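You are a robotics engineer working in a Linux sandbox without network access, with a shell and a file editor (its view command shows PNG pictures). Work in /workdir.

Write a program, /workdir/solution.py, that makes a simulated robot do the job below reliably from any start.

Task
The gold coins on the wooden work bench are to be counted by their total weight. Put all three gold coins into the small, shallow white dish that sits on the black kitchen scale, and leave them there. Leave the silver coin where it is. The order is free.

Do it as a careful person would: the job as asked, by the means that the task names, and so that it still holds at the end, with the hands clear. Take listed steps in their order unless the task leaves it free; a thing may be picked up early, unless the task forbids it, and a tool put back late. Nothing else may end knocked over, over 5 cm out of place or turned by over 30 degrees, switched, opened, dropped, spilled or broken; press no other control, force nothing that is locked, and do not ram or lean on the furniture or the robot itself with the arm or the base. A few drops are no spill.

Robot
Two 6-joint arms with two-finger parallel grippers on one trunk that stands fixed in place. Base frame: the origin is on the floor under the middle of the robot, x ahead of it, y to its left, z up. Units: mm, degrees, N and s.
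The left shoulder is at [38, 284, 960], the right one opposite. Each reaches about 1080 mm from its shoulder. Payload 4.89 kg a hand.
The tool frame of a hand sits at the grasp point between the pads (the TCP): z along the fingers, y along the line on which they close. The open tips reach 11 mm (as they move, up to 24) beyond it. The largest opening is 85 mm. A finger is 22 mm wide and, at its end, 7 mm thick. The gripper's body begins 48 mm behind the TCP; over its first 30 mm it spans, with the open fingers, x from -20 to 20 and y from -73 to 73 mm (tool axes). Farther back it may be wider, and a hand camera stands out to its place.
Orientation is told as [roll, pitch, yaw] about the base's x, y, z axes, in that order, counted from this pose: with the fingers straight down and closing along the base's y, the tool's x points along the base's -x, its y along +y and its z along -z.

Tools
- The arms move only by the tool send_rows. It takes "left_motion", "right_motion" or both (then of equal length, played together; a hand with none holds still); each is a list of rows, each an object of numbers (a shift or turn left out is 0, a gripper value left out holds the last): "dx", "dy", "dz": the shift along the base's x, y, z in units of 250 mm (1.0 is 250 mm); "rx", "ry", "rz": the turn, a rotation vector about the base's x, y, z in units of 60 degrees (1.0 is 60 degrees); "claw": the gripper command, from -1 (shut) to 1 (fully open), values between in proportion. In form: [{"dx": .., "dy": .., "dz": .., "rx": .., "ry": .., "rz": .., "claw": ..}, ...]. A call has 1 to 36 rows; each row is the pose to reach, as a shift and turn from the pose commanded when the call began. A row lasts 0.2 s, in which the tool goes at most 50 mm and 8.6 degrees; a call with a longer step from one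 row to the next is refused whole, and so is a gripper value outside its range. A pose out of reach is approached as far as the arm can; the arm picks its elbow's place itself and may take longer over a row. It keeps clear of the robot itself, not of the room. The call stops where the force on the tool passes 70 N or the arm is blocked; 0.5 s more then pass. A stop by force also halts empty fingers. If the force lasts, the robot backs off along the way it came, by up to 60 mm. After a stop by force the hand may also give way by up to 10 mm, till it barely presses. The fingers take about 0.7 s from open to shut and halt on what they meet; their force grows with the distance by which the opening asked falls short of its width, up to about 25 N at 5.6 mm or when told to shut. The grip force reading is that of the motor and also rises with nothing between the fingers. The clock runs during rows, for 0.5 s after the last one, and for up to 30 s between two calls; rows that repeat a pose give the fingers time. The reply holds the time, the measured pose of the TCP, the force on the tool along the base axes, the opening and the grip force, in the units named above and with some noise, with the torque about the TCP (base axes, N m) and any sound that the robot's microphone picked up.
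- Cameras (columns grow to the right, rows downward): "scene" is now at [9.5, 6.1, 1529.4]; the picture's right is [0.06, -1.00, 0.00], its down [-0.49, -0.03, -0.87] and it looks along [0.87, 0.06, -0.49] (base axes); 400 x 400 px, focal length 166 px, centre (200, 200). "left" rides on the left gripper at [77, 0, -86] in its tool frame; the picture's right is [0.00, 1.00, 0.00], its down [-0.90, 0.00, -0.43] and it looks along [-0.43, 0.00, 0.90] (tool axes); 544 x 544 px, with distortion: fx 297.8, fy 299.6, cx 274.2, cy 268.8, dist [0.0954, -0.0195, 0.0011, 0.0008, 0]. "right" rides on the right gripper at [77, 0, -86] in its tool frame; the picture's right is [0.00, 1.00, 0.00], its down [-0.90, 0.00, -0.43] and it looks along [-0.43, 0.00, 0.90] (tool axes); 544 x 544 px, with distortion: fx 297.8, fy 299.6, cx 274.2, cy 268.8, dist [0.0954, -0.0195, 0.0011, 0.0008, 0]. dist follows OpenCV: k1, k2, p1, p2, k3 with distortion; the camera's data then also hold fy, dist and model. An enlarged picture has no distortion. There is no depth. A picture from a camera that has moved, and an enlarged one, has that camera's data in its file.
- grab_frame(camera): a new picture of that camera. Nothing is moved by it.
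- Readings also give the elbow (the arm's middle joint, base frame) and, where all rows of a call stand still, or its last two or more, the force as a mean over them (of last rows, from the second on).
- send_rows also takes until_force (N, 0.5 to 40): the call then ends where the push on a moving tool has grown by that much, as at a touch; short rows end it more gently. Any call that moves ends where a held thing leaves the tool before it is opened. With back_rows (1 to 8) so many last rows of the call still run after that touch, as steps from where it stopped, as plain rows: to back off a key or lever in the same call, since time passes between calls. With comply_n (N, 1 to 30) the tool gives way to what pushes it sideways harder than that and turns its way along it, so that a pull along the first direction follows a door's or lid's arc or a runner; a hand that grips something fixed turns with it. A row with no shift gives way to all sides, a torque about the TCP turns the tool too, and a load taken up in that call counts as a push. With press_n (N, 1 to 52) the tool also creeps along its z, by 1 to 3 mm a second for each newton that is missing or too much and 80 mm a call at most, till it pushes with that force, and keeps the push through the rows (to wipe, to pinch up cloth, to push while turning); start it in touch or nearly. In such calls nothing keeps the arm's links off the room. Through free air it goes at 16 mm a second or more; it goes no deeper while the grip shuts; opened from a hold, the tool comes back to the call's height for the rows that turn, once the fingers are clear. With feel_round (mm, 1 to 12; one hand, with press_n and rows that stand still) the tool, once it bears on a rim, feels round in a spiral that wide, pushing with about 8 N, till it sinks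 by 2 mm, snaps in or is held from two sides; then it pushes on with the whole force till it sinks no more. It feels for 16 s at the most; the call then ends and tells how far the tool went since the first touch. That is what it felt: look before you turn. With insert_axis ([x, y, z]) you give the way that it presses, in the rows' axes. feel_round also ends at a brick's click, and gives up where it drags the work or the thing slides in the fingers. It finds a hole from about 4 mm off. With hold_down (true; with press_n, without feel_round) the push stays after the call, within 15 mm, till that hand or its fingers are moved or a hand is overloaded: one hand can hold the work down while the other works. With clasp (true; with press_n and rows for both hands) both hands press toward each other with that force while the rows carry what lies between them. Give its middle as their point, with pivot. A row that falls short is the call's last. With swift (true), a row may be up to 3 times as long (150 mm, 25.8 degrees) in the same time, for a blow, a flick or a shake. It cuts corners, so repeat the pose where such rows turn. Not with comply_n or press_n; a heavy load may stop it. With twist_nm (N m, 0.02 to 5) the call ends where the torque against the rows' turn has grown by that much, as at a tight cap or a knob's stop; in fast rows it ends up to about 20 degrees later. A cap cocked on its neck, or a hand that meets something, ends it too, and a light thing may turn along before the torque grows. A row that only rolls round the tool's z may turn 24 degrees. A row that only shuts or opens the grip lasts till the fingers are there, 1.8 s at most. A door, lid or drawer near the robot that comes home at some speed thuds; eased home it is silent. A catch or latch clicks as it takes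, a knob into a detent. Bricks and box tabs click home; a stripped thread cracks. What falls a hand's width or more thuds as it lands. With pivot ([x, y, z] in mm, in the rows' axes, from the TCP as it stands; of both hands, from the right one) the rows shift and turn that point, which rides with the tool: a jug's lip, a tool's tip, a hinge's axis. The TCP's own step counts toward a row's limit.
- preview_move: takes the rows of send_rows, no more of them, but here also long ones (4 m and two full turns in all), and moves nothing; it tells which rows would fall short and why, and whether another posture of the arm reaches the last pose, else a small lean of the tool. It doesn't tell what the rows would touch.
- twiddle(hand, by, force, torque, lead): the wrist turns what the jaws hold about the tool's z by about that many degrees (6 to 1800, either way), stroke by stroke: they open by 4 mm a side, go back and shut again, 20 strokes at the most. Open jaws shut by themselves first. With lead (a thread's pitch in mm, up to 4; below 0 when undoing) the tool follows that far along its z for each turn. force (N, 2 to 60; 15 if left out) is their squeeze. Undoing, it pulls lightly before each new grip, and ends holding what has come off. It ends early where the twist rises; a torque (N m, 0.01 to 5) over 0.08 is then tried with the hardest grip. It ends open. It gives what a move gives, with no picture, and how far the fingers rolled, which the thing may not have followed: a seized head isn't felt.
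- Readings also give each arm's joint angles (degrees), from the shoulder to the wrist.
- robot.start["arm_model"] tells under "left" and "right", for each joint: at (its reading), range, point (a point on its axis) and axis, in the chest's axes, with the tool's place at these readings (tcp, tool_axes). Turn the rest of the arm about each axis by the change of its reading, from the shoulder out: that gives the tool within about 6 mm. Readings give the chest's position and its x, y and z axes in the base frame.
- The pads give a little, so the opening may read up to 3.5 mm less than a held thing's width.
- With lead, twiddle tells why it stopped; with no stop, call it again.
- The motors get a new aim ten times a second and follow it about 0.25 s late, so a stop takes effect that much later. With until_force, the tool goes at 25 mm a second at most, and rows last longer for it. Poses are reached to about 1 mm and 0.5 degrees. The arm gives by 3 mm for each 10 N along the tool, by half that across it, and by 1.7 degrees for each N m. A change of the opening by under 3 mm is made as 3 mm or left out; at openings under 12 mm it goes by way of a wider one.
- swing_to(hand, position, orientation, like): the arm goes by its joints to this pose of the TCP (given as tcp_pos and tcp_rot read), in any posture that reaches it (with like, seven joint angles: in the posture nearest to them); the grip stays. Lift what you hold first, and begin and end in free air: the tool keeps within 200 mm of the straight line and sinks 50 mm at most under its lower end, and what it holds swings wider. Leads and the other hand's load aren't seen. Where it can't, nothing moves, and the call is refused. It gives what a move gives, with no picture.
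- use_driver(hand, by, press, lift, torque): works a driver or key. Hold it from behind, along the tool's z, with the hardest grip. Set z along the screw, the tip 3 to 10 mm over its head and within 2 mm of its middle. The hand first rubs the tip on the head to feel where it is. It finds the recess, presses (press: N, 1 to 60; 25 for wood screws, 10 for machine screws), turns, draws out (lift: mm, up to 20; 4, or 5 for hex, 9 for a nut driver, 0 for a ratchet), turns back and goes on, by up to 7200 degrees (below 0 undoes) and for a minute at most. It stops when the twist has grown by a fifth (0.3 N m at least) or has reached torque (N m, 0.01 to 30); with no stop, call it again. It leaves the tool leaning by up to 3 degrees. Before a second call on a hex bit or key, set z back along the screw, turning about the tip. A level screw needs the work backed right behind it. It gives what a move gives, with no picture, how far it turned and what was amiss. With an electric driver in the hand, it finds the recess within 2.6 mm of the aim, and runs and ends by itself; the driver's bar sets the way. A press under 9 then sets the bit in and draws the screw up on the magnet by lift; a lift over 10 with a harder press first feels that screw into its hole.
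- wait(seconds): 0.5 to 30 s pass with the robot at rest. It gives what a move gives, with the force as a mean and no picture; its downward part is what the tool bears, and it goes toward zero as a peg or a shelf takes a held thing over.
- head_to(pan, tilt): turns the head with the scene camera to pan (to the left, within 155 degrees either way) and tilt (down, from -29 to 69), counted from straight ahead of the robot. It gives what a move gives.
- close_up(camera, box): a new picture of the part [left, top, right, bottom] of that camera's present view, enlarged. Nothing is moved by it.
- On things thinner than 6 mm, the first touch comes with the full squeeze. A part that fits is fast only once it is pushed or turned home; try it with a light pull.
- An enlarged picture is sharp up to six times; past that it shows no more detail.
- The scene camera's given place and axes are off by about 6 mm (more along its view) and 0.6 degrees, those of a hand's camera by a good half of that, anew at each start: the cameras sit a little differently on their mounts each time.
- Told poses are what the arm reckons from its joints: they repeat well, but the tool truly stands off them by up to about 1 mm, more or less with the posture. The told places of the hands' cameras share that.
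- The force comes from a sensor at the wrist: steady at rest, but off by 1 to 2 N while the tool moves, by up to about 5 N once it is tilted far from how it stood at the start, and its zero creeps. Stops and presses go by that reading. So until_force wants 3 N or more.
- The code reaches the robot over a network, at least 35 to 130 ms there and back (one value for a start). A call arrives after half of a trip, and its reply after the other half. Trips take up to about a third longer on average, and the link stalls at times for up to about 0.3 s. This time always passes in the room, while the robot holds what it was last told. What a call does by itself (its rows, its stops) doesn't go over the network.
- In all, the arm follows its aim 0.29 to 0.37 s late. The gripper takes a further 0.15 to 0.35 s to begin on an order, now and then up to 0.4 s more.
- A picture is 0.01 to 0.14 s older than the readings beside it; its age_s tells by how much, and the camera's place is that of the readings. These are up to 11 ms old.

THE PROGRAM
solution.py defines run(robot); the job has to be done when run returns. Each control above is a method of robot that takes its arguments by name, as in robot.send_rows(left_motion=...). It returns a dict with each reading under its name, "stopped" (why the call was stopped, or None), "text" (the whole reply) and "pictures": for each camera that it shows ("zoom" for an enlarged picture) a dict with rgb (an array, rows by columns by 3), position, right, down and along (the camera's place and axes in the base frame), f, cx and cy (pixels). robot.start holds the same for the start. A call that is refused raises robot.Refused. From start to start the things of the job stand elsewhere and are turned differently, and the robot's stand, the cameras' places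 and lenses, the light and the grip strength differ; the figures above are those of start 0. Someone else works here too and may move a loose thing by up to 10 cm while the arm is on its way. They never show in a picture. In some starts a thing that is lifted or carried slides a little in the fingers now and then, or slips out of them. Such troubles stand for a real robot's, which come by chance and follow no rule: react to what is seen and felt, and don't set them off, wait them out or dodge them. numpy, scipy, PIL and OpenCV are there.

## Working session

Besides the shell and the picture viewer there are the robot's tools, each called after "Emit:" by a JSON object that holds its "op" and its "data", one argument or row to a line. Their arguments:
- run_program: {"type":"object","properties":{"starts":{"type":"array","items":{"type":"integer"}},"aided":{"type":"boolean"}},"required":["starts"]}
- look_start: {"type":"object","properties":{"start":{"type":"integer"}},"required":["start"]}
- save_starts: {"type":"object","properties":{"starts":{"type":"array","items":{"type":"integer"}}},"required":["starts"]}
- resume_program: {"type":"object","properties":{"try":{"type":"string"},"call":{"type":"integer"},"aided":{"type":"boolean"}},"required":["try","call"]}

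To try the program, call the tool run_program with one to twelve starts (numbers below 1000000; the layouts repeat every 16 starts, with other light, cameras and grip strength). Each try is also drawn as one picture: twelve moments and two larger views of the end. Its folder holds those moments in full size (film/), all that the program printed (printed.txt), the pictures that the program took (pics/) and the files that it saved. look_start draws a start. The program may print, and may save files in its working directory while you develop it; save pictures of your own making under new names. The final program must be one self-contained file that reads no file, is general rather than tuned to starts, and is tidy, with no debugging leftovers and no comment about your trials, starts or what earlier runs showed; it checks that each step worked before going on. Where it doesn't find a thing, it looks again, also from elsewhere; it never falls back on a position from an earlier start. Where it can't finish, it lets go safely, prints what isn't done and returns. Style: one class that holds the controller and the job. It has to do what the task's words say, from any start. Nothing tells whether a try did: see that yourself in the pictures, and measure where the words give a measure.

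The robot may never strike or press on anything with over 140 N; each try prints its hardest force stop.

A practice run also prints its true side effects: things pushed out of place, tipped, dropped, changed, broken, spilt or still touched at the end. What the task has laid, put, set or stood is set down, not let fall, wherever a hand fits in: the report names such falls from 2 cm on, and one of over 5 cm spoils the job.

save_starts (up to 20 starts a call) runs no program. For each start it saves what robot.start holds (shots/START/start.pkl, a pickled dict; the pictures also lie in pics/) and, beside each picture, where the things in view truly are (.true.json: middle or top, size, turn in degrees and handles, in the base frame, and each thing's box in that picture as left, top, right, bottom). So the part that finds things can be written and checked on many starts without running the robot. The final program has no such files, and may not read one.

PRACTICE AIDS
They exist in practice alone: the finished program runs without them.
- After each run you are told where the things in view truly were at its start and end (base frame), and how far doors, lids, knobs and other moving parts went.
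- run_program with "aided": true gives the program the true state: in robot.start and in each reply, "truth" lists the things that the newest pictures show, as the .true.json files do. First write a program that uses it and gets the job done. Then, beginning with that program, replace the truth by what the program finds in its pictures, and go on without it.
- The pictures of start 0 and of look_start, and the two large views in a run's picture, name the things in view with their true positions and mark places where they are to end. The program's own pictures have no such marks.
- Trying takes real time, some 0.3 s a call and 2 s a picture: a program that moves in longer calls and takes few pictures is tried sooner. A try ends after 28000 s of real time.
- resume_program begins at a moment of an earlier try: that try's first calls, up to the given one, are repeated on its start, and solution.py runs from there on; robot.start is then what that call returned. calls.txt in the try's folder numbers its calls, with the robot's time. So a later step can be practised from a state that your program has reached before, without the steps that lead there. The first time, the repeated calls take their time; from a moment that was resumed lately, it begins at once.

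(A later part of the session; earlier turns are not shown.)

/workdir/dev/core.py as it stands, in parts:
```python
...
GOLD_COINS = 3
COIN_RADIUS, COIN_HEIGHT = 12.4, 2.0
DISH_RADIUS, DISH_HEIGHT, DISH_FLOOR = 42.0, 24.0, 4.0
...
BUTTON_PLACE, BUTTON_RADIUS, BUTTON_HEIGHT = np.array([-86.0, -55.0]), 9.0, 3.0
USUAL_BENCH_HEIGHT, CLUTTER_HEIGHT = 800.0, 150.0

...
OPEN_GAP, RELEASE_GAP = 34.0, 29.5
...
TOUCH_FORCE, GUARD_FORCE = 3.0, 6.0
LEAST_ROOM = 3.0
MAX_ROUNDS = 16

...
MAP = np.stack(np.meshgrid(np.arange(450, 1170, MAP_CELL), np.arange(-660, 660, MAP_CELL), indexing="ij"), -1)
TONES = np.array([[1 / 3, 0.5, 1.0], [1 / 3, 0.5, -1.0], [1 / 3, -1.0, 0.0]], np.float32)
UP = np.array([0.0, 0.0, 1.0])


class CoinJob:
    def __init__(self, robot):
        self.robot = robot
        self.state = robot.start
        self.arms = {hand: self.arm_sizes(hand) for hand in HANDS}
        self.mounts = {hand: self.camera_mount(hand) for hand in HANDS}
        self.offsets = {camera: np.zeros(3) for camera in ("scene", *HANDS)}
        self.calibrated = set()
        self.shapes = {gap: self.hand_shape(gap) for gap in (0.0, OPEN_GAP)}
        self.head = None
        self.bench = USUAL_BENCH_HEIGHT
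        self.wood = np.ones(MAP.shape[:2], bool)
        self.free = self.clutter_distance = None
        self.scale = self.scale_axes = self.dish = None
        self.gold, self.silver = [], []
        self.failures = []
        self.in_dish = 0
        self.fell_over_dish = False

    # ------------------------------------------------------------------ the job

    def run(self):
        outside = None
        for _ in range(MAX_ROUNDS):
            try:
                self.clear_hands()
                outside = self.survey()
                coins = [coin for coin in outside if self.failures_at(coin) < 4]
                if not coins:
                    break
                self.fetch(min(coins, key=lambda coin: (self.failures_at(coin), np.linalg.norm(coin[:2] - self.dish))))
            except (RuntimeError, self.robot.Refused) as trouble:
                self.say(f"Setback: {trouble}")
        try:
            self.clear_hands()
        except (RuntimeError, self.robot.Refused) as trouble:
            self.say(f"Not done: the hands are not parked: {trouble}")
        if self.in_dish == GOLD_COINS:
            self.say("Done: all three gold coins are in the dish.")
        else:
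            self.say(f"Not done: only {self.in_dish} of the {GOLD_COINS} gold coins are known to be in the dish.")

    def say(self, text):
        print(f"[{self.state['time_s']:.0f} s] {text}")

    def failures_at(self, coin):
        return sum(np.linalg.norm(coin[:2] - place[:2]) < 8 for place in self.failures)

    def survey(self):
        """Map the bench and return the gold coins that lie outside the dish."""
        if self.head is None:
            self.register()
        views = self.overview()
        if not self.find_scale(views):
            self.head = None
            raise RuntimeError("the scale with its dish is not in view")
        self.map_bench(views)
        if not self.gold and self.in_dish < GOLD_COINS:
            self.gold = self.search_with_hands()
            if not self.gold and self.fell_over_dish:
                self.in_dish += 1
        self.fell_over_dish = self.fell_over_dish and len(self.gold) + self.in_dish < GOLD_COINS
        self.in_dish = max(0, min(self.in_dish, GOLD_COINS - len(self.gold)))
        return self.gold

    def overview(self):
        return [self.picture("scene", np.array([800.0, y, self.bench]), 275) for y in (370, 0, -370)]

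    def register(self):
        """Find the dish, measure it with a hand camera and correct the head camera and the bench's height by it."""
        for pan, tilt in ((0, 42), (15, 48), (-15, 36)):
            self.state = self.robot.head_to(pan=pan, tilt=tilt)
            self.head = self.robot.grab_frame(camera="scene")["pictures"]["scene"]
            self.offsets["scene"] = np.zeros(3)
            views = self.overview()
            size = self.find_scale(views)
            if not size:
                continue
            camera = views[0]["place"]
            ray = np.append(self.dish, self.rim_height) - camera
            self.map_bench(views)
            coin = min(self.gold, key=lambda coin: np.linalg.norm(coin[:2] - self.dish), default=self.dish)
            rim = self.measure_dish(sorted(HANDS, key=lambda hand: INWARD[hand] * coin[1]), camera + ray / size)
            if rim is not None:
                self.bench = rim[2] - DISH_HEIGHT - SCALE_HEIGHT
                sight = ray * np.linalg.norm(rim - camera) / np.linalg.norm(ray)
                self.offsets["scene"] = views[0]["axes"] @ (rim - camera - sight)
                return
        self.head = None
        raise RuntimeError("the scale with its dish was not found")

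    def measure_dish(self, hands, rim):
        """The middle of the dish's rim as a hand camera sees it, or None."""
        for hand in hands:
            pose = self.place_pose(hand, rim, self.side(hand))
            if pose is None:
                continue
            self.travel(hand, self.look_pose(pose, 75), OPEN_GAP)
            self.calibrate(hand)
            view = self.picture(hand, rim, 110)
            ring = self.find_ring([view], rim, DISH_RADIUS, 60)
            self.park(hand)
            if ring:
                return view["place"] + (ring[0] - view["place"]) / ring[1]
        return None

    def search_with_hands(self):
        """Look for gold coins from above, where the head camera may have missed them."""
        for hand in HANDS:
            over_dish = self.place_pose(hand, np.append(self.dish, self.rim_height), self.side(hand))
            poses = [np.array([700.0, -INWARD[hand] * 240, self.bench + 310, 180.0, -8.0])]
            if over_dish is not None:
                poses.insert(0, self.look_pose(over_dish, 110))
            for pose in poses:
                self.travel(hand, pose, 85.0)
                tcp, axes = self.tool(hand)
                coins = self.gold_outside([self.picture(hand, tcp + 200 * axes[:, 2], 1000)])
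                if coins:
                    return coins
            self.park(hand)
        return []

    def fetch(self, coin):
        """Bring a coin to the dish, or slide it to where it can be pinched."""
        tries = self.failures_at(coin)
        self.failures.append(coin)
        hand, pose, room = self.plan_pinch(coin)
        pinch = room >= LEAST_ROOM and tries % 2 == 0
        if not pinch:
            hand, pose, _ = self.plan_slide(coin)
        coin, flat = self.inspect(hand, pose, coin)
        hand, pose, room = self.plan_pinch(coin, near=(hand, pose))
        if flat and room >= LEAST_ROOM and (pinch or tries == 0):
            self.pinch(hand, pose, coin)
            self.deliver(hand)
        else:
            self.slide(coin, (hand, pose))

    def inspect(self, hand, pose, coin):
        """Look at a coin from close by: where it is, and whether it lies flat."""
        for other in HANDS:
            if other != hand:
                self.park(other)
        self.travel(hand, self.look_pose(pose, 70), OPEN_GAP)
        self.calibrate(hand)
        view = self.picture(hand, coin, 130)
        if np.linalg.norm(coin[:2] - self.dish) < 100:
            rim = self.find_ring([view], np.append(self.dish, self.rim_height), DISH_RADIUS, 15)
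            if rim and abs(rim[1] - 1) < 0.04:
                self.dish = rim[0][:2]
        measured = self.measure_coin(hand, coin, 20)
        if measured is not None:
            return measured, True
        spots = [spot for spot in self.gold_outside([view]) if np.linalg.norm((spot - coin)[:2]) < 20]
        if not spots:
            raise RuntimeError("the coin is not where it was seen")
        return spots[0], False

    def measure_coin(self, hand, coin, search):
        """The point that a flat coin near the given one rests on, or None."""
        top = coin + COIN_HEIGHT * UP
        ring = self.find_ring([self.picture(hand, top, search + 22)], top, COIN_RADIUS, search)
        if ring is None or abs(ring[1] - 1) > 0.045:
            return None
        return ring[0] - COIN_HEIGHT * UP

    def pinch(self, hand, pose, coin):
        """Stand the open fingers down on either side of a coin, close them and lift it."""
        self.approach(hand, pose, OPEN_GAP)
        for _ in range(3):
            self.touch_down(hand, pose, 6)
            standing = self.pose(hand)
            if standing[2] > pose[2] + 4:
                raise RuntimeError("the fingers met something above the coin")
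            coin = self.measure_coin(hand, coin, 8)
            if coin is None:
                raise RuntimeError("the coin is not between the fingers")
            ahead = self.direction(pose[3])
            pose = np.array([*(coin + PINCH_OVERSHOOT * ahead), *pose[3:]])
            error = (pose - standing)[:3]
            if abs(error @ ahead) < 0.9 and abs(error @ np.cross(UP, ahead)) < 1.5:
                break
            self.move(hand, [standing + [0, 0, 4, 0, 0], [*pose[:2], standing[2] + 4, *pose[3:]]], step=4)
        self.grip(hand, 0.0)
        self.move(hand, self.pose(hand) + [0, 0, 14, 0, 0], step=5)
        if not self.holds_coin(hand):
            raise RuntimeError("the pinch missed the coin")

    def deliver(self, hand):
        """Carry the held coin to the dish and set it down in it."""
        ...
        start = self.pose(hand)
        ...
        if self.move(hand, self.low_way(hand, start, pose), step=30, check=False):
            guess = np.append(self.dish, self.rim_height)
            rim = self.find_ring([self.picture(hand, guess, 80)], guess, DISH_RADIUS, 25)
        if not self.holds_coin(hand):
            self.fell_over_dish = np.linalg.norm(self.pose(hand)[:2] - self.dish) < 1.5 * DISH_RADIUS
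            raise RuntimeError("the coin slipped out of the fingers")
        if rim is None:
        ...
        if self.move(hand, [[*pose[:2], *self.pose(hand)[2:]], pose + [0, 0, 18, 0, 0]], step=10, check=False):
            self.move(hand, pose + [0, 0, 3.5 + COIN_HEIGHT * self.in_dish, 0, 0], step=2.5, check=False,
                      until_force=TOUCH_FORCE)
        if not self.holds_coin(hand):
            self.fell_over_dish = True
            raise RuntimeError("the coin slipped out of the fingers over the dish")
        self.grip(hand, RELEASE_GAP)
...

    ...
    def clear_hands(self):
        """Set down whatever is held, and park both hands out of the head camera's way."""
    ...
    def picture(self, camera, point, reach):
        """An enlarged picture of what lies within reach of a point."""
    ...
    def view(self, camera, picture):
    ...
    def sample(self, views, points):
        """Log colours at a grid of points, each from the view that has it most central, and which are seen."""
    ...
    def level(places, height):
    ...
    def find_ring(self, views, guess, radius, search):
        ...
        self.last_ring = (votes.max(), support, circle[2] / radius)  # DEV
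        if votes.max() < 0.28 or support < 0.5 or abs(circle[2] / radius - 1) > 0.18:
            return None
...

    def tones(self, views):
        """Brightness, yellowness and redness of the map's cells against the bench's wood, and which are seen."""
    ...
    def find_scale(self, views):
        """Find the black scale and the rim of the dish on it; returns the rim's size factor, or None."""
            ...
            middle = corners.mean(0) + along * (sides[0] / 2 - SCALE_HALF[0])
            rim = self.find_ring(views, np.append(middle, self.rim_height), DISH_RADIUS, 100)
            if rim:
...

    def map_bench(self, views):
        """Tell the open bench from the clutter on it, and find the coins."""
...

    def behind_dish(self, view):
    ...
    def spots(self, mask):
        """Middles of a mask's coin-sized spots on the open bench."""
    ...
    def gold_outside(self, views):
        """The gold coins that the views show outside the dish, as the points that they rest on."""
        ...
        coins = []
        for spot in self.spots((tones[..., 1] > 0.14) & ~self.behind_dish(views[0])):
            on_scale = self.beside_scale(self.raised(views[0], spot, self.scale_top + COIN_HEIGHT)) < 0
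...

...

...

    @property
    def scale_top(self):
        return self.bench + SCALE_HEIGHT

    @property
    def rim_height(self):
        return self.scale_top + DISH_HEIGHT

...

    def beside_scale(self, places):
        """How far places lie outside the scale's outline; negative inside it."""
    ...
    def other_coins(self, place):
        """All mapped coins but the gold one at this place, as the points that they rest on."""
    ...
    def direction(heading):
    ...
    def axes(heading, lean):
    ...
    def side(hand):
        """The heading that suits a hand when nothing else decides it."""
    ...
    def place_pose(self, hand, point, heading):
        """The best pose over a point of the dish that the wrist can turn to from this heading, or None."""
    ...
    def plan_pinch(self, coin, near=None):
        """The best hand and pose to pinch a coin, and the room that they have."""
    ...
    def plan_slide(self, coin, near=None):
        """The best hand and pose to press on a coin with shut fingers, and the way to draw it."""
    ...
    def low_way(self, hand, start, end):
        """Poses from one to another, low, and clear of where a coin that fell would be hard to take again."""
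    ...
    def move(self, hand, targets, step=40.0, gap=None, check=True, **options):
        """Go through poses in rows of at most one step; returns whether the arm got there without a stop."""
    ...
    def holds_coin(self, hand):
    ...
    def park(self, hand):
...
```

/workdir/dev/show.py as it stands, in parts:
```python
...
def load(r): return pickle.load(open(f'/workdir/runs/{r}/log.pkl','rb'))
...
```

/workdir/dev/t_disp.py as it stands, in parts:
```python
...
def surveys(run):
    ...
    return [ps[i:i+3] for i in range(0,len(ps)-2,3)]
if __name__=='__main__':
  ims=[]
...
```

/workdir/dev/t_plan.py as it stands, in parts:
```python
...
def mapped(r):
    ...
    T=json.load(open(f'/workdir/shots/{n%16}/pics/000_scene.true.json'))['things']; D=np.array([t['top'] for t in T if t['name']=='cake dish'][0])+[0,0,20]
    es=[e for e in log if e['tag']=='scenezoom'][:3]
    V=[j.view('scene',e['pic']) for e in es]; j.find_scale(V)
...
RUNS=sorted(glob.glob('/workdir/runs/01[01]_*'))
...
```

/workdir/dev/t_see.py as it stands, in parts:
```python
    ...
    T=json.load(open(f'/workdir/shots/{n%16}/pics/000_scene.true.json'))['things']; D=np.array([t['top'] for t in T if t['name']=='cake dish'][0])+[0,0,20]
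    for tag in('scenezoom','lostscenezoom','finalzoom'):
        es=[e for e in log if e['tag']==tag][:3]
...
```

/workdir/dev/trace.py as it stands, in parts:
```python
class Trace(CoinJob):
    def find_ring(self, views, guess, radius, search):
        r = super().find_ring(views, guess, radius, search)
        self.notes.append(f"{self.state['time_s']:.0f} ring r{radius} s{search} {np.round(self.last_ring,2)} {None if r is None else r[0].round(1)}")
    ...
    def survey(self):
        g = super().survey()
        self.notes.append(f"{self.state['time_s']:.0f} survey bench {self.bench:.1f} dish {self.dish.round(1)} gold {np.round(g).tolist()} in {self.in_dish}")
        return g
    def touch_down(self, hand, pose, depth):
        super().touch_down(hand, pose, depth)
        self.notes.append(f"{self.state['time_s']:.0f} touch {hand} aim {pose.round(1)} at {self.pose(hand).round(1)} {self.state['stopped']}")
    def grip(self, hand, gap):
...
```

View /tmp/a.png

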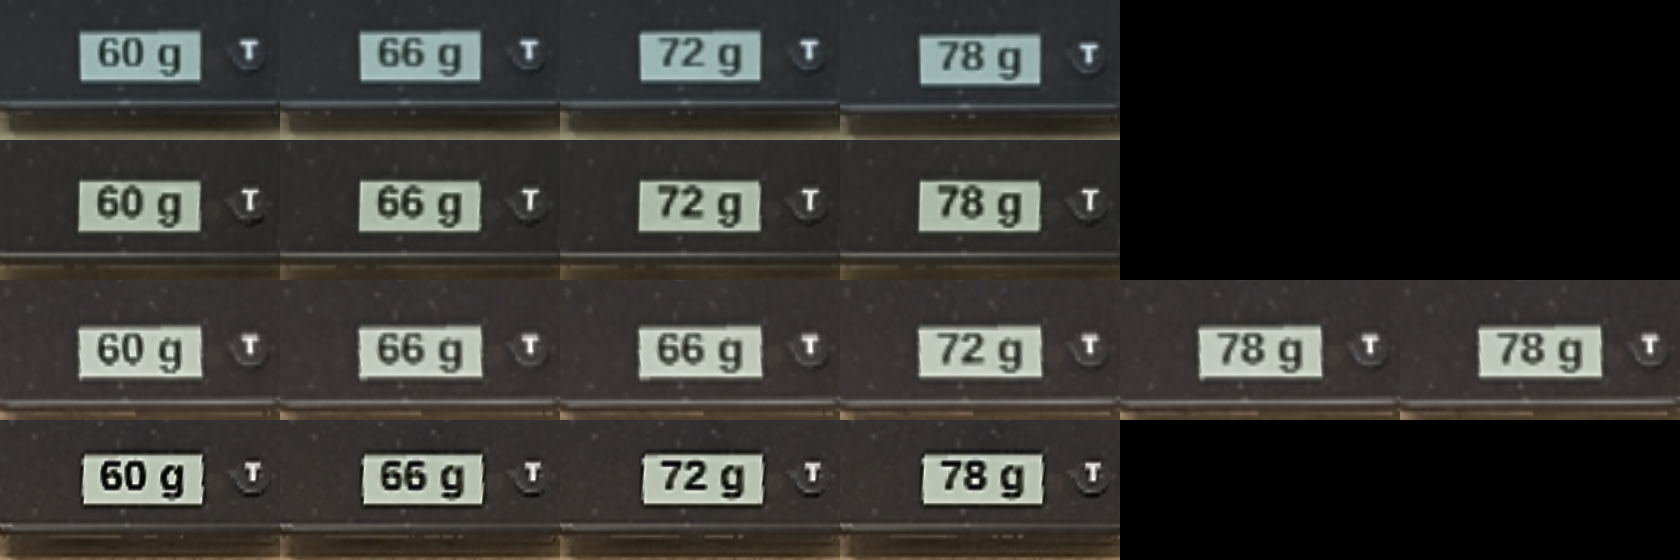

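```bash
cd /workdir && cat > dev/t_disp2.py <<'EOF'
from t_disp import *
for run in sorted(glob.glob('/workdir/runs/012_*')):
    n=int(run.split('start')[1])
    class R: start=pickle.load(open(f'/workdir/shots/{n%16}/start.pkl','rb'))
    j=CoinJob(R); P=[]
    for ps in surveys(run)[0:8]:
        V=[j.view('scene',p) for p in ps]; j.find_scale(V)
        g=np.stack(np.meshgrid(np.arange(-18,18,.5),np.arange(-36,36,.5),indexing='ij'),-1)+[-88,0]
        P.append(cv2.GaussianBlur(np.exp(j.sample(V,j.level(j.scale+g@j.scale_axes,818.))[0]).mean(-1),(0,0),1.5))
    print(n); print(np.array([[100*(1-cv2.matchTemplate(a,b[16:-16,20:-20],cv2.TM_CCOEFF_NORMED).max()) for a in P] for b in P]).round(1))
EOF
cd dev && python3 t_disp2.py
```

```text
32
[[ 0.   2.1  2.5 10.   7.4]
 [ 1.7  0.   0.3  4.4  3.2]
 [ 1.8  0.3  0.   4.2  2.8]
 [ 5.3  4.4  4.2  0.   1.7]
 [ 7.4  6.1  5.2  3.1  0. ]]
33
[[ 0.   0.1  2.5 21.6 15.5]
 [ 0.2  0.   2.2 21.9 15.4]
 [ 2.5  2.2  0.  22.7 13.5]
 [21.7 21.9 22.7  0.   7.8]
 [15.5 15.4 13.5  7.8  0. ]]
34
[[ 0.   4.2  8.7  9.  37.9 27.7 27.4 27.4]
 [ 4.2  0.   5.8  5.7 34.4 24.9 24.8 24.6]
 [ 8.7  5.8  0.   0.2 34.3 21.4 21.3 21.2]
 [ 9.   5.7  0.2  0.  34.5 21.7 21.6 21.3]
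 [37.9 34.4 34.3 34.5  0.  10.2 10.2 10.4]
 [27.7 24.9 21.4 21.7 10.2  0.   0.2  0.1]
 [27.4 24.8 21.3 21.6 10.2  0.2  0.   0. ]
 [27.4 24.6 21.2 21.3 10.4  0.1  0.   0. ]]
35
[[ 0.   2.4  3.2 16.2 11.7]
 [ 2.4  0.   0.7 13.3  9.1]
 [ 3.2  0.7  0.  11.3  6.9]
 [16.2 13.3 11.3  0.   4.4]
 [11.7  9.1  6.9  4.4  0. ]]
```

```bash
cd /workdir/dev && cat > t_disp3.py <<'EOF'
from t_disp import *
ims=[]
for run in sorted(glob.glob('/workdir/runs/012_*')):
    n=int(run.split('start')[1])
    class R: start=pickle.load(open(f'/workdir/shots/{n%16}/start.pkl','rb'))
    j=CoinJob(R); P=[]
    for ps in surveys(run)[1:2]:
        V=[j.view('scene',p) for p in ps]; k=j.find_scale(V); print(n,j.scale,j.dish,j.dish-j.scale,k,j.scale_axes[0])
        g=np.stack(np.meshgrid(np.arange(140,-140,-.7),np.arange(120,-120,-.7),indexing='ij'),-1)
        P=j.scale+g@j.scale_axes
        im=np.exp(j.sample(V,j.level(P,818.))[0])-20
        im[abs(j.beside_scale(P))<.5]=[255,0,0]; im[abs(np.linalg.norm(P-j.button,axis=-1)-9)<.5]=[255,0,0]
        ims.append(im)
Image.fromarray(np.uint8(np.hstack(ims).clip(0,255))).save('/tmp/a.png')
EOF
python3 t_disp3.py; python3 t_see.py | cut -c1-150
```

```text
32 [775.01   4.88] [798.17   5.71] [23.17  0.83] 1.0060394888286355 [1. 0.]
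33 [899.77 -73.09] [919.79 -72.62] [20.02  0.48] 1.016643690195734 [ 1. -0.]
34 [858.82 151.07] [877.84 151.77] [19.01  0.7 ] 1.0323645993536976 [1. 0.]
35 [ 843.24 -133.53] [ 865.22 -133.72] [21.98 -0.19] 0.9974082493402383 [ 1. -0.]

0 z 811 [ 0.8 -0.1] sce G [[-1,0],[0,2],[-3,-1]] S 5 
12 z 821 [-2.8 -0.3] sce G [[0,0],[1,0],[-2,-2]] S 1 
2 z 819 [ 0.7 -1.5] sce G [[-3,3],[1,1],[1,-1]] S 1 
7 z 827 [ 1.5 -0.3] sce G [[-6,4],[-2,3],[3,-1]] S 3 
17 z 808 [-0.3 -0.1] sce G [[-1,-1],[-1,-2],[-3,1]] S 1 fin G [] S 3 
19 z 806 [-0.9 -0.4] sce G [[-3,2],[-1,-1],[-3,-2]] S 2 los G [[-2,-2],[-1,-2],[-3,2]] S 3 fin G [] S 5 
20 z 806 [ 0.  -0.5] sce G [[2,-2],[-4,-2],[1,-1]] S 3 fin G [] S 5 
21 z 804 [ 0.1 -0.9] sce G [[2,-2],[-1,-1],[-4,-1]] S 2 los G [[-2,0],[-4,-1]] S 1 fin G [] S 2 
22 z 797 [-2.4 -0.3] sce G [[-5,1],[-4,2],[0,3]] S 1 los G [[-4,2],[-3,1],[0,3]] S 2 fin G [] S 4 
24 z 809 [ 1.  -1.5] sce G [[-4,1],[-5,1],[0,2]] S 1 fin G [] S 1 
25 z 800 [-2.5 -0.2] sce G [[2,0],[0,1],[-2,-1]] S 3 los G [[1,0],[0,1],[-2,-1]] S 1 fin G [] S 1 
26 z 822 [-0.5 -1.1] sce G [[-1,1],[-1,1],[0,0]] S 1 los G [[-1,1],[-1,1],[0,0]] S 1 fin G [] S 3 
27 z 824 [ 1.3 -1.8] sce G [[-8,2],[1,1],[-3,1]] S 3 fin G [] S 3 
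29 z 815 [ 0.8 -0.1] sce G [[6,-3],[4,-2],[-3,-2]] S 1 los G [] S 3 fin G [] S 3 
30 z 808 [-0.8 -1.2] sce G [[-6,0],[-3,0],[1,1]] S 2 fin G [] S 2 
31 z 802 [ 1.1 -0.8] sce G [[-3,0],[-3,0],[1,1]] S 2 fin G [] S 3 
```

```bash
cd /workdir/dev && python3 t_disp3.py >/dev/null
```

```text
(no output)
```

View /tmp/a.png

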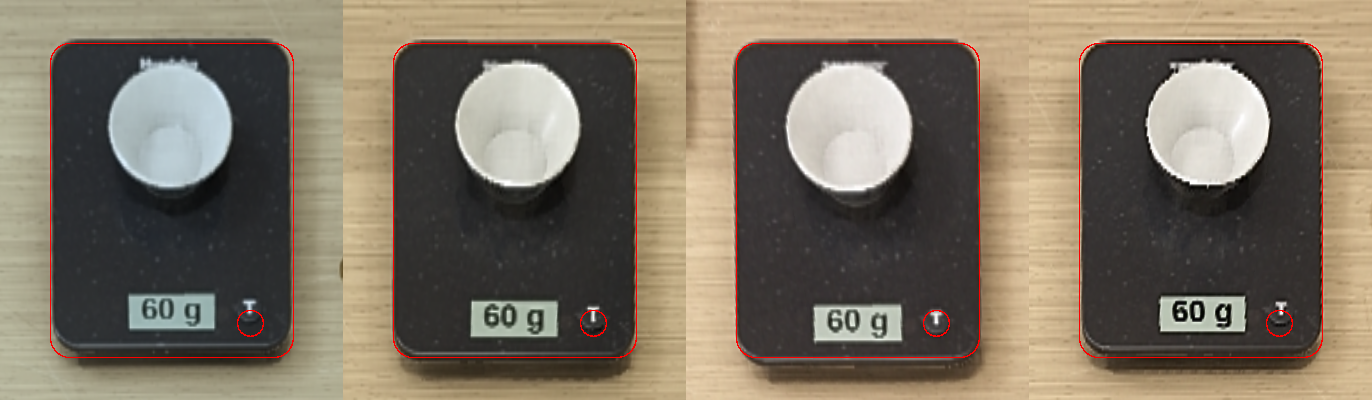

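```bash
cd /workdir && cat > dev/t_disp2.py <<'EOF'
from t_disp import *
def patch(j,V):
    def cut(middle,half):
        g=np.stack(np.meshgrid(*(np.arange(-h,h+.1,.5) for h in half),indexing='ij'),-1)+middle
        return g,np.exp(j.sample(V,j.level(j.scale+g@j.scale_axes,j.scale_top))[0]).mean(-1)
    g,b=cut([-82,0],[22,38])
    lit=ndimage.binary_fill_holes(b>(b.min()+b.max())/2)
    return cv2.GaussianBlur(cut(g[lit].mean(0),[11,25])[1],(0,0),1.0)
def diff(a,b): return 100*(1-cv2.matchTemplate(a,b[6:-6,6:-6],cv2.TM_CCOEFF_NORMED).max())
if __name__=='__main__':
 for run in sorted(glob.glob('/workdir/runs/012_*')):
    n=int(run.split('start')[1])
    class R: start=pickle.load(open(f'/workdir/shots/{n%16}/start.pkl','rb'))
    j=CoinJob(R); P=[]
    for ps in surveys(run)[0:8]:
        V=[j.view('scene',p) for p in ps]; j.find_scale(V); P.append(patch(j,V))
    print(n); print(np.array([[diff(a,b) for a in P] for b in P]).round(1))
 for r in sorted(glob.glob('/workdir/runs/011_*')):
    n=int(r.split('start')[1]); log=load(r.split('/')[-1])
    class R: start=pickle.load(open(f'/workdir/shots/{n%16}/start.pkl','rb'))
    j=CoinJob(R); es=[e for e in log if e['tag'] in('scenezoom','lostscenezoom','finalzoom')]; P=[]
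    if len(es)<9: continue
    for i in range(0,len(es),3):
        V=[j.view('scene',e['pic']) for e in es[i:i+3]]; j.find_scale(V); P.append(patch(j,V))
    print(n,np.array([diff(a,b) for i,a in enumerate(P) for b in P[i+1:]]).round(1))
EOF
cd dev && python3 t_disp2.py
```

```text
32
[[ 0.   7.4 11.8 46.1 36.3]
 [ 7.4  0.   6.3 44.4 32.3]
 [11.9  6.3  0.  45.  28.9]
 [46.2 44.4 45.   0.  13.9]
 [36.3 32.3 28.9 13.9  0. ]]
33
[[ 0.   0.2  5.6 42.1 30.8]
 [ 0.2  0.   5.5 42.2 30.8]
 [ 5.6  5.5  0.  46.  29.4]
 [42.1 42.2 46.1  0.  14.8]
 [30.8 30.8 29.4 14.8  0. ]]
34
[[ 0.   6.1 11.4 11.6 48.1 35.5 35.4 35.3]
 [ 6.1  0.   7.9  7.9 45.5 33.4 33.3 33.1]
 [11.4  7.9  0.   0.1 46.6 29.7 29.6 29.4]
 [11.6  7.9  0.1  0.  46.8 29.7 29.6 29.3]
 [48.1 45.5 46.8 46.8  0.  14.1 14.  14.3]
 [35.5 33.4 29.7 29.7 14.1  0.   0.1  0. ]
 [35.4 33.3 29.6 29.6 14.   0.1  0.   0. ]
 [35.3 33.1 29.4 29.3 14.3  0.   0.   0. ]]
35
[[ 0.   6.  12.1 43.2 34. ]
 [ 6.   0.   7.2 38.7 29.8]
 [12.1  7.2  0.  36.7 24.5]
 [43.2 38.7 36.8  0.  12.1]
 [34.  29.8 24.5 12.1  0. ]]
19 [ 0.1 32.6 32.3]
21 [54.3 69.  58.4]
22 [ 0.1 33.3 33. ]
25 [ 0.  33.9 33.5]
26 [ 0.1 45.3 34.7 45.7 34.7 14.4]
29 [34.5 34.4  0. ]
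```

```bash
cd /workdir && cat > dev/t_hand.py <<'EOF'
from t_plan import *
from t_disp import pic
np.set_printoptions(suppress=True,precision=2,linewidth=170)
def undist(p):
    if 'dist' not in p: return p
    K=np.array([[p['f'],0,p['cx']],[0,p['fy'],p['cy']],[0,0,1]]); K2=K.copy(); K2[1,1]=p['f']
    return {**p,'rgb':cv2.undistort(p['rgb'],K,np.array(p['dist'],float),None,K2)}
if __name__=='__main__':
  crit={'Y.14':lambda t:t[...,1]>.14,'Y-R.1':lambda t:t[...,1]-t[...,2]>.1,'Y-R.13':lambda t:t[...,1]-t[...,2]>.13,'Y+L':lambda t:t[...,1]+.25*np.minimum(t[...,0],0)>.1,'both':lambda t:(t[...,1]>.14)&(t[...,1]-t[...,2]>.1)}
  res={k:[0,0,0,0] for k in crit}
  for r in RUNS:
    n,j,V=mapped(r); log=load(r.split('/')[-1]); F=[]
    t,_=j.tones(V); idx=lambda c:tuple(((c[:2]-MAP[0,0])/2).round().astype(int))
    S=[ndimage.uniform_filter(t,(5,5,0))[idx(c)] for c in j.gold]
    for k,f in crit.items(): sp=j.spots(f(t)&~j.behind_dish(V[0])); res[k][3]+=abs(len(sp)-3)
    for e in log:
        if e['tag']!='look': continue
        v=j.view(e['cam'],undist(e['pic'])); t,seen=j.tones([v])
        C=[np.array(x['centre']) for x in e['truth'] if x['name']=='coin']
        tcp=np.array(e['state'][e['cam']+'_tcp_pos']); c=min(C,key=lambda c:np.linalg.norm(c-tcp))
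        if c[2]<810: F.append(ndimage.uniform_filter(t,(5,5,0))[idx(c)])
        for k,f in crit.items():
            sp=j.spots(f(t)&~j.behind_dish(v))
            res[k][0]+=1; res[k][1]+=not any(np.linalg.norm(s-c[:2])<20 for s in sp); res[k][2]+=sum(all(np.linalg.norm(s-x[:2])>25 for x in C) for s in sp)
    print(n,'scene',np.mean(S,0),'hand',*F)
  print(res)
EOF
cd dev && python3 t_hand.py
```

```text
0 scene [-0.52  0.23  0.08] hand
12 scene [-0.45  0.17  0.07] hand
2 scene [-0.48  0.26  0.09] hand
7 scene [-0.47  0.21  0.07] hand
17 scene [-0.54  0.2   0.07] hand [-0.35  0.22  0.05] [-0.38  0.2   0.04] [-0.39  0.2   0.05]
19 scene [-0.51  0.21  0.08] hand [-0.34  0.15  0.03] [-0.37  0.15  0.04] [-0.38  0.17  0.04] [-0.39  0.28  0.06]
20 scene [-0.54  0.24  0.09] hand [-0.49  0.21  0.06] [-0.38  0.18  0.03] [-0.2   0.18  0.03]
21 scene [-0.51  0.21  0.08] hand [-0.41  0.17  0.04] [-0.31  0.14  0.02] [-0.25  0.35  0.1 ]
22 scene [-0.52  0.2   0.08] hand [-0.42  0.18  0.05] [-0.41  0.27  0.06] [-0.41  0.19  0.05] [-0.33  0.19  0.03]
24 scene [-0.52  0.2   0.06] hand [-0.39  0.21  0.04] [-0.37  0.19  0.03] [-0.41  0.21  0.03]
25 scene [-0.49  0.19  0.07] hand [-0.94 -0.22 -0.08] [-0.59  0.21  0.06] [-0.37  0.24  0.05] [-0.2   0.18  0.01]
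26 scene [-0.52  0.2   0.08] hand [-0.41  0.18  0.04] [-0.29  0.24  0.03] [-0.37  0.21  0.03] [-0.34  0.28  0.05] [-0.27  0.22  0.03]
27 scene [-0.47  0.17  0.07] hand [-0.46  0.2   0.06] [-0.31  0.19  0.03] [-0.26  0.22  0.04]
29 scene [-0.54  0.21  0.08] hand [-1.06 -0.18 -0.07] [-0.44  0.23  0.06] [-0.27  0.2   0.03]
30 scene [-0.51  0.18  0.07] hand [-0.44  0.14  0.03] [-0.35  0.23  0.05] [-0.13  0.16  0.01]
31 scene [-0.57  0.24  0.09] hand [-0.4   0.22  0.05] [-0.34  0.22  0.04] [-0.23  0.21  0.03]
{'Y.14': [42, 2, 13, 0], 'Y-R.1': [42, 2, 8, 0], 'Y-R.13': [42, 2, 3, 0], 'Y+L': [42, 2, 13, 0], 'both': [42, 2, 6, 0]}
```

```bash
cd /workdir && python3 - <<'EOF'
import re
s=open('dev/core.py').read()
def rep(a,b):
    global s
    assert s.count(a)==1,(s.count(a),a)
    s=s.replace(a,b)
rep('''USUAL_BENCH_HEIGHT, CLUTTER''','''DISPLAY_PLACE, DISPLAY_HALF = np.array([-84.0, 0.0]), np.array([12.0, 30.0])
USUAL_BENCH_HEIGHT, CLUTTER''')
rep("MAX_ROUNDS = 16","MAX_ROUNDS, MAX_TRIES = 20, 5")
rep('''        self.failures = []
        self.in_dish = 0
        self.fell_over_dish = False
''','''        self.readings, self.tried = [], []
        self.weighed = self.set_down = 0
''')
a=s.index("    def run(self):"); b=s.index("    def overview(self):")
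s=s[:a]+'''    def run(self):
        for _ in range(MAX_ROUNDS):
            try:
                self.clear_hands()
                self.survey()
                coins = [coin for coin in self.gold if self.tries_at(coin) < MAX_TRIES]
                if not coins:
                    break
                self.fetch(min(coins, key=lambda coin: (self.tries_at(coin), np.linalg.norm(coin[:2] - self.dish))))
            except (RuntimeError, self.robot.Refused) as trouble:
                self.say(f"Setback: {trouble}")
        try:
            self.clear_hands()
        except (RuntimeError, self.robot.Refused) as trouble:
            self.say(f"Not done: the hands are not parked: {trouble}")
        if self.gold or self.weighed < GOLD_COINS:
            self.say(f"Not done: {len(self.gold)} gold coins were last seen outside the dish, "
                     f"and the scale has shown the weight of {self.weighed}.")
        else:
            self.say("Done: all three gold coins are in the dish.")

    def say(self, text):
        print(f"[{self.state['time_s']:.0f} s] {text}")

    def tries_at(self, coin):
        return sum(np.linalg.norm(coin[:2] - place[:2]) < 8 for place in self.tried)

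    def survey(self):
        """Map the bench, find the gold coins that lie outside the dish and read the scale."""
        if self.head is None:
            self.register()
        views = self.overview()
        if not self.find_scale(views):
            self.head = None
            raise RuntimeError("the scale with its dish is not in view")
        self.map_bench(views)
        self.weighed = self.count_on_scale(views)
        if not self.gold and min(self.weighed, self.set_down) < GOLD_COINS:
            self.gold = self.search_with_hands()

'''+s[b:]
rep('''                coins = self.gold_outside([self.picture(hand, tcp + 200 * axes[:, 2], 1000)])
                if coins:
                    return coins
            self.park(hand)
''','''                view = self.picture(hand, tcp + 200 * axes[:, 2], 1000)
                coins = [coin for coin in self.gold_outside([view]) if self.beside_scale(coin[:2]) < -20
                         or self.find_ring([view], coin + COIN_HEIGHT * UP, COIN_RADIUS, 10, CLEAR_RING)]
                if coins:
                    return coins
            self.park(hand)
''')
rep("UP = np.array([0.0, 0.0, 1.0])\n","UP = np.array([0.0, 0.0, 1.0])\n\n# How much of a circle has to show in a picture.\nCLEAR_RING, PART_HIDDEN_RING = 0.52, 0.28\n")
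rep('''        tries = self.failures_at(coin)
        self.failures.append(coin)
        hand, pose, room = self.plan_pinch(coin)
        pinch = room >= LEAST_ROOM and tries % 2 == 0
        if not pinch:
            hand, pose, _ = self.plan_slide(coin)
        coin, flat = self.inspect(hand, pose, coin)
        hand, pose, room = self.plan_pinch(coin, near=(hand, pose))
        if flat and room >= LEAST_ROOM and (pinch or tries == 0):
''','''        stubborn = self.tries_at(coin) % 3 == 2
        self.tried.append(coin)
        hand, pose, room = self.plan_pinch(coin)
        if room < LEAST_ROOM:
            hand, pose, _ = self.plan_slide(coin)
        coin, flat = self.inspect(hand, pose, coin)
        hand, pose, room = self.plan_pinch(coin, near=(hand, pose))
        if flat and room >= LEAST_ROOM and not stubborn:
''')
rep("rim = self.find_ring([view], np.append(self.dish, self.rim_height), DISH_RADIUS, 15)","rim = self.find_ring([view], self.rim, DISH_RADIUS, 15, PART_HIDDEN_RING)")
rep('''        ring = self.find_ring([self.picture(hand, top, search + 22)], top, COIN_RADIUS, search)
        if ring is None or abs(ring[1] - 1) > 0.045:
            return None
''','''        ring = self.find_ring([self.picture(hand, top, search + 22)], top, COIN_RADIUS, search, CLEAR_RING)
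        if ring is None or abs(ring[1] - 1) > 0.045:
            return None
        if any(np.linalg.norm(ring[0] - other) < np.linalg.norm(ring[0] - coin) for other in self.other_coins(coin)):
            return None
''')
rep('''        self.grip(hand, 0.0)
        self.move(hand, self.pose(hand) + [0, 0, 14, 0, 0], step=5)
''','''        rim = self.find_ring([self.picture("scene", self.rim, 170)], self.rim, DISH_RADIUS, 110, CLEAR_RING)
        if rim and abs(rim[1] - 1) < 0.08 and np.linalg.norm(rim[0] - self.rim) > 10:
            raise RuntimeError("the dish has been moved")
        self.grip(hand, 0.0)
        self.move(hand, self.pose(hand) + [0, 0, 14, 0, 0], step=5)
''')
rep('''            guess = np.append(self.dish, self.rim_height)
            rim = self.find_ring([self.picture(hand, guess, 80)], guess, DISH_RADIUS, 25)
        if not self.holds_coin(hand):
            self.fell_over_dish = np.linalg.norm(self.pose(hand)[:2] - self.dish) < 1.5 * DISH_RADIUS
''','''            rim = self.find_ring([self.picture(hand, self.rim, 80)], self.rim, DISH_RADIUS, 25, PART_HIDDEN_RING)
        if not self.holds_coin(hand):
''')
rep('''            self.move(hand, pose + [0, 0, 3.5 + COIN_HEIGHT * self.in_dish, 0, 0], step=2.5, check=False,
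                      until_force=TOUCH_FORCE)
        if not self.holds_coin(hand):
            self.fell_over_dish = True
''','''            pile = COIN_HEIGHT * min(self.weighed, GOLD_COINS - len(self.gold))
            self.move(hand, pose + [0, 0, pile + 3.5, 0, 0], step=2.5, check=False, until_force=TOUCH_FORCE)
        if not self.holds_coin(hand):
''')
rep('''        self.in_dish += 1
        self.say(f"Set a coin down in the dish ({self.in_dish} of {GOLD_COINS}).")
''','''        self.set_down += 1
        self.say("Set a gold coin down in the dish.")
''')
rep("def find_ring(self, views, guess, radius, search):","def find_ring(self, views, guess, radius, search, least_votes):")
rep("if votes.max() < 0.28 or","if votes.max() < least_votes or")
rep("ring = self.find_ring([view], rim, DISH_RADIUS, 60)","ring = self.find_ring([view], rim, DISH_RADIUS, 60, PART_HIDDEN_RING)")
rep("rim = self.find_ring(views, np.append(middle, self.rim_height), DISH_RADIUS, 100)","rim = self.find_ring(views, np.append(middle, self.rim_height), DISH_RADIUS, 100, CLEAR_RING)")
rep("ray = np.append(self.dish, self.rim_height) - camera","ray = self.rim - camera")
rep("self.place_pose(hand, np.append(self.dish, self.rim_height), self.side(hand))","self.place_pose(hand, self.rim, self.side(hand))")
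rep("self.spots((tones[..., 1] > 0.14) &","self.spots((tones[..., 1] - tones[..., 2] > 0.11) &")
rep('''    @property
    def button(self):''','''    @property
    def rim(self):
        return np.append(self.dish, self.rim_height)

    @property
    def button(self):''')
rep('''    def map_bench(self, views):''','''    def count_on_scale(self, views):
        """How many coins the scale bears: each of them brings a reading that its display has not shown before."""
        def brightness(middle, half):
            places = middle + np.stack(np.meshgrid(*(np.arange(-h, h, 0.5) for h in half), indexing="ij"), -1)
            points = self.level(self.scale + places @ self.scale_axes, self.scale_top)
            return places, np.exp(self.sample(views, points)[0]).mean(-1)

        places, front = brightness(DISPLAY_PLACE, DISPLAY_HALF + 9)
        lit = ndimage.binary_fill_holes(front >= (front.min() + front.max()) / 2)
        digits = cv2.GaussianBlur(brightness(places[lit].mean(0), 0.85 * DISPLAY_HALF)[1], (0, 0), 1.0)
        for count, reading in enumerate(self.readings):
            if cv2.matchTemplate(reading, digits[5:-5, 5:-5], cv2.TM_CCOEFF_NORMED).max() > 0.98:
                return count
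        self.readings.append(digits)
        return len(self.readings) - 1

    def map_bench(self, views):''')
open('dev/core.py','w').write(s)

t=open('dev/trace.py').read()
t=t.replace("def find_ring(self, views, guess, radius, search):","def find_ring(self, views, guess, radius, search, least):").replace("super().find_ring(views, guess, radius, search)","super().find_ring(views, guess, radius, search, least)")
t=t.replace("g = super().survey()","super().survey(); g = self.gold").replace("in {self.in_dish}\")\n        return g","w {self.weighed}\")")
t=t.replace("{self.state['stopped']}","{(self.state['stopped'] or '')[:17]}")
open('dev/trace.py','w').write(t)
EOF
cat > dev/drop.py <<'EOF'


import os
class Drop(Trace):
    """Lets each coin fall once at an awkward place, to try the recovery."""
    KINDS = __KINDS__
    def truth(self, cam='scene'):
        T = self.robot.grab_frame(camera=cam)['truth']; T = T['things'] if isinstance(T, dict) else T
        return [t for t in T if t['name'] == 'coin']
    def rel(self, p): return ((np.array(p[:2]) - self.scale) @ self.scale_axes.T).round().astype(int).tolist()
    def survey(self):
        super().survey()
        if getattr(self, 'dropped_at', None) is not None:
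            T = sorted(self.truth(), key=lambda t: np.linalg.norm(t['centre'][:2] - self.dropped_at))
            t = T[0]; g = min(self.gold, key=lambda g: np.linalg.norm(g[:2] - t['centre'][:2]), default=None)
            self.say(f"  lies {self.rel(t['centre'])} z{t['centre'][2]:.0f} tilt{t['tilt']:.0f} r{np.linalg.norm(t['centre'][:2]-self.dish):.0f} e{self.beside_scale(np.array(t['centre'][:2])):.0f} seen {None if g is None else (g-t['centre']).round().astype(int).tolist()} w{self.weighed}")
            self.dropped_at = np.array(t['centre'][:2]) if np.linalg.norm(t['centre'][:2]-self.dish) > 30 and np.linalg.norm(t['centre'][:2] - self.dropped_at) < 70 else None
    def deliver(self, hand):
        self.dropped_at = None
        self.ndrop = getattr(self, 'ndrop', 0)
        if self.ndrop > GOLD_COINS - len(self.gold) or self.ndrop >= 3: return super().deliver(hand)
        self.ndrop += 1
        rng = np.random.default_rng(int.from_bytes(os.urandom(4), 'little'))
        kind = rng.choice(self.KINDS); start = self.pose(hand); side = np.sign(start[1] - self.dish[1]); z = self.scale_top + 14
        pol = lambda r0, r1, a0, a1: rng.uniform(r0, r1) * self.direction(side * rng.uniform(a0, a1))[:2]
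        if kind == 'edge': p = self.scale + [rng.uniform(-60, 60), side * (85 + rng.uniform(-4, 14))]
        if kind == 'near': p = self.scale + [rng.uniform(-60, 60), side * (85 + rng.uniform(12, 28))]
        if kind == 'front': p = self.scale + [-110 - rng.uniform(-4, 20), rng.uniform(-20, 60)]
        if kind == 'dish': p = self.dish + pol(44, 64, 60, 180); z = self.rim_height + 14
        if kind == 'button': p = self.button + pol(15, 45, -60, 100) * [1, side]; z += 4
        if kind == 'behind': p = self.dish + pol(50, 65, 0, 40); z = self.rim_height + 14
        if kind == 'coin':
            o = min(self.other_coins(start[:3]), key=lambda c: np.linalg.norm(c - start[:3])); p = o[:2] + pol(5, 32, -180, 180)
        pose = self.place_pose(hand, np.append(p, z), start[3])
        if pose is None: return super().deliver(hand)
        way = self.low_way(hand, start, pose)
        self.move(hand, [*way, [*way[-1][:2], max(z, way[-1][2]), *way[-1][3:]]], step=30)
        self.say(f"DROP {kind} at {self.rel(p)} z{self.pose(hand)[2]:.0f}")
        self.grip(hand, OPEN_GAP); self.dropped_at = p

def run(robot):
    np.set_printoptions(suppress=True)
    job = Drop(robot); job.notes = []
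    try: job.run()
    finally: open('notes.txt','w').write('\n'.join(job.notes)+'\n')
EOF
cat > dev/mk.sh <<'EOF'
#!/bin/bash
cd /workdir
if [ -z "$1" ]; then cat dev/core.py dev/trace.py > solution.py; else (cat dev/core.py dev/trace.py; sed "s/__KINDS__/'$1'.split(',')/" dev/drop.py) > solution.py; fi
python3 -c "import solution"
EOF
chmod +x dev/mk.sh; dev/mk.sh edge,near,dish,button; cd dev; python3 t_see.py | cut -c1-120 | head -20
```

```text
0 z 811 [ 0.8 -0.1] sce G [[-1,0],[0,0],[-3,-1]] S 5 
12 z 821 [-2.8 -0.3] sce G [[0,0],[1,0],[-2,-2]] S 1 
2 z 819 [ 0.7 -1.5] sce G [[-3,3],[1,1],[1,-1]] S 1 
7 z 827 [ 1.5 -0.3] sce G [[-4,4],[0,3],[3,-1]] S 3 
17 z 808 [-0.3 -0.1] sce G [[-1,-1],[-1,-2],[-3,1]] S 1 fin G [] S 3 
19 z 806 [-0.9 -0.4] sce G [[-1,-2],[-1,-1],[-3,2]] S 2 los G [[-2,-2],[-1,-2],[-3,2]] S 3 fin G [] S 5 
20 z 806 [ 0.  -0.5] sce G [[2,-2],[1,1],[-4,-2]] S 3 fin G [] S 5 
21 z 804 [ 0.1 -0.9] sce G [[-1,-1],[-4,-1],[2,-2]] S 2 los G [[-4,-1],[-2,-2]] S 1 fin G [] S 2 
22 z 797 [-2.4 -0.3] sce G [[-4,2],[-5,1],[0,3]] S 1 los G [[-4,2],[-3,1],[0,3]] S 2 fin G [] S 4 
24 z 809 [ 1.  -1.5] sce G [[-4,1],[-7,1],[0,2]] S 1 fin G [] S 1 
25 z 800 [-2.5 -0.2] sce G [[2,0],[0,1],[-2,-1]] S 3 los G [[1,0],[-2,-1],[0,1]] S 1 fin G [] S 1 
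26 z 822 [-0.5 -1.1] sce G [[-1,1],[-1,1],[0,0]] S 1 los G [[-1,1],[-1,1],[0,0]] S 1 fin G [] S 3 
27 z 824 [ 1.3 -1.8] sce G [[-8,2],[1,1],[-3,1]] S 3 fin G [] S 3 
29 z 815 [ 0.8 -0.1] sce G [[4,-2],[6,-3],[-3,-2]] S 1 los G [] S 3 fin G [] S 3 
30 z 808 [-0.8 -1.2] sce G [[-3,0],[-6,0],[1,1]] S 2 fin G [] S 2 
31 z 802 [ 1.1 -0.8] sce G [[-3,0],[-3,0],[-1,1]] S 2 fin G [] S 3 
```

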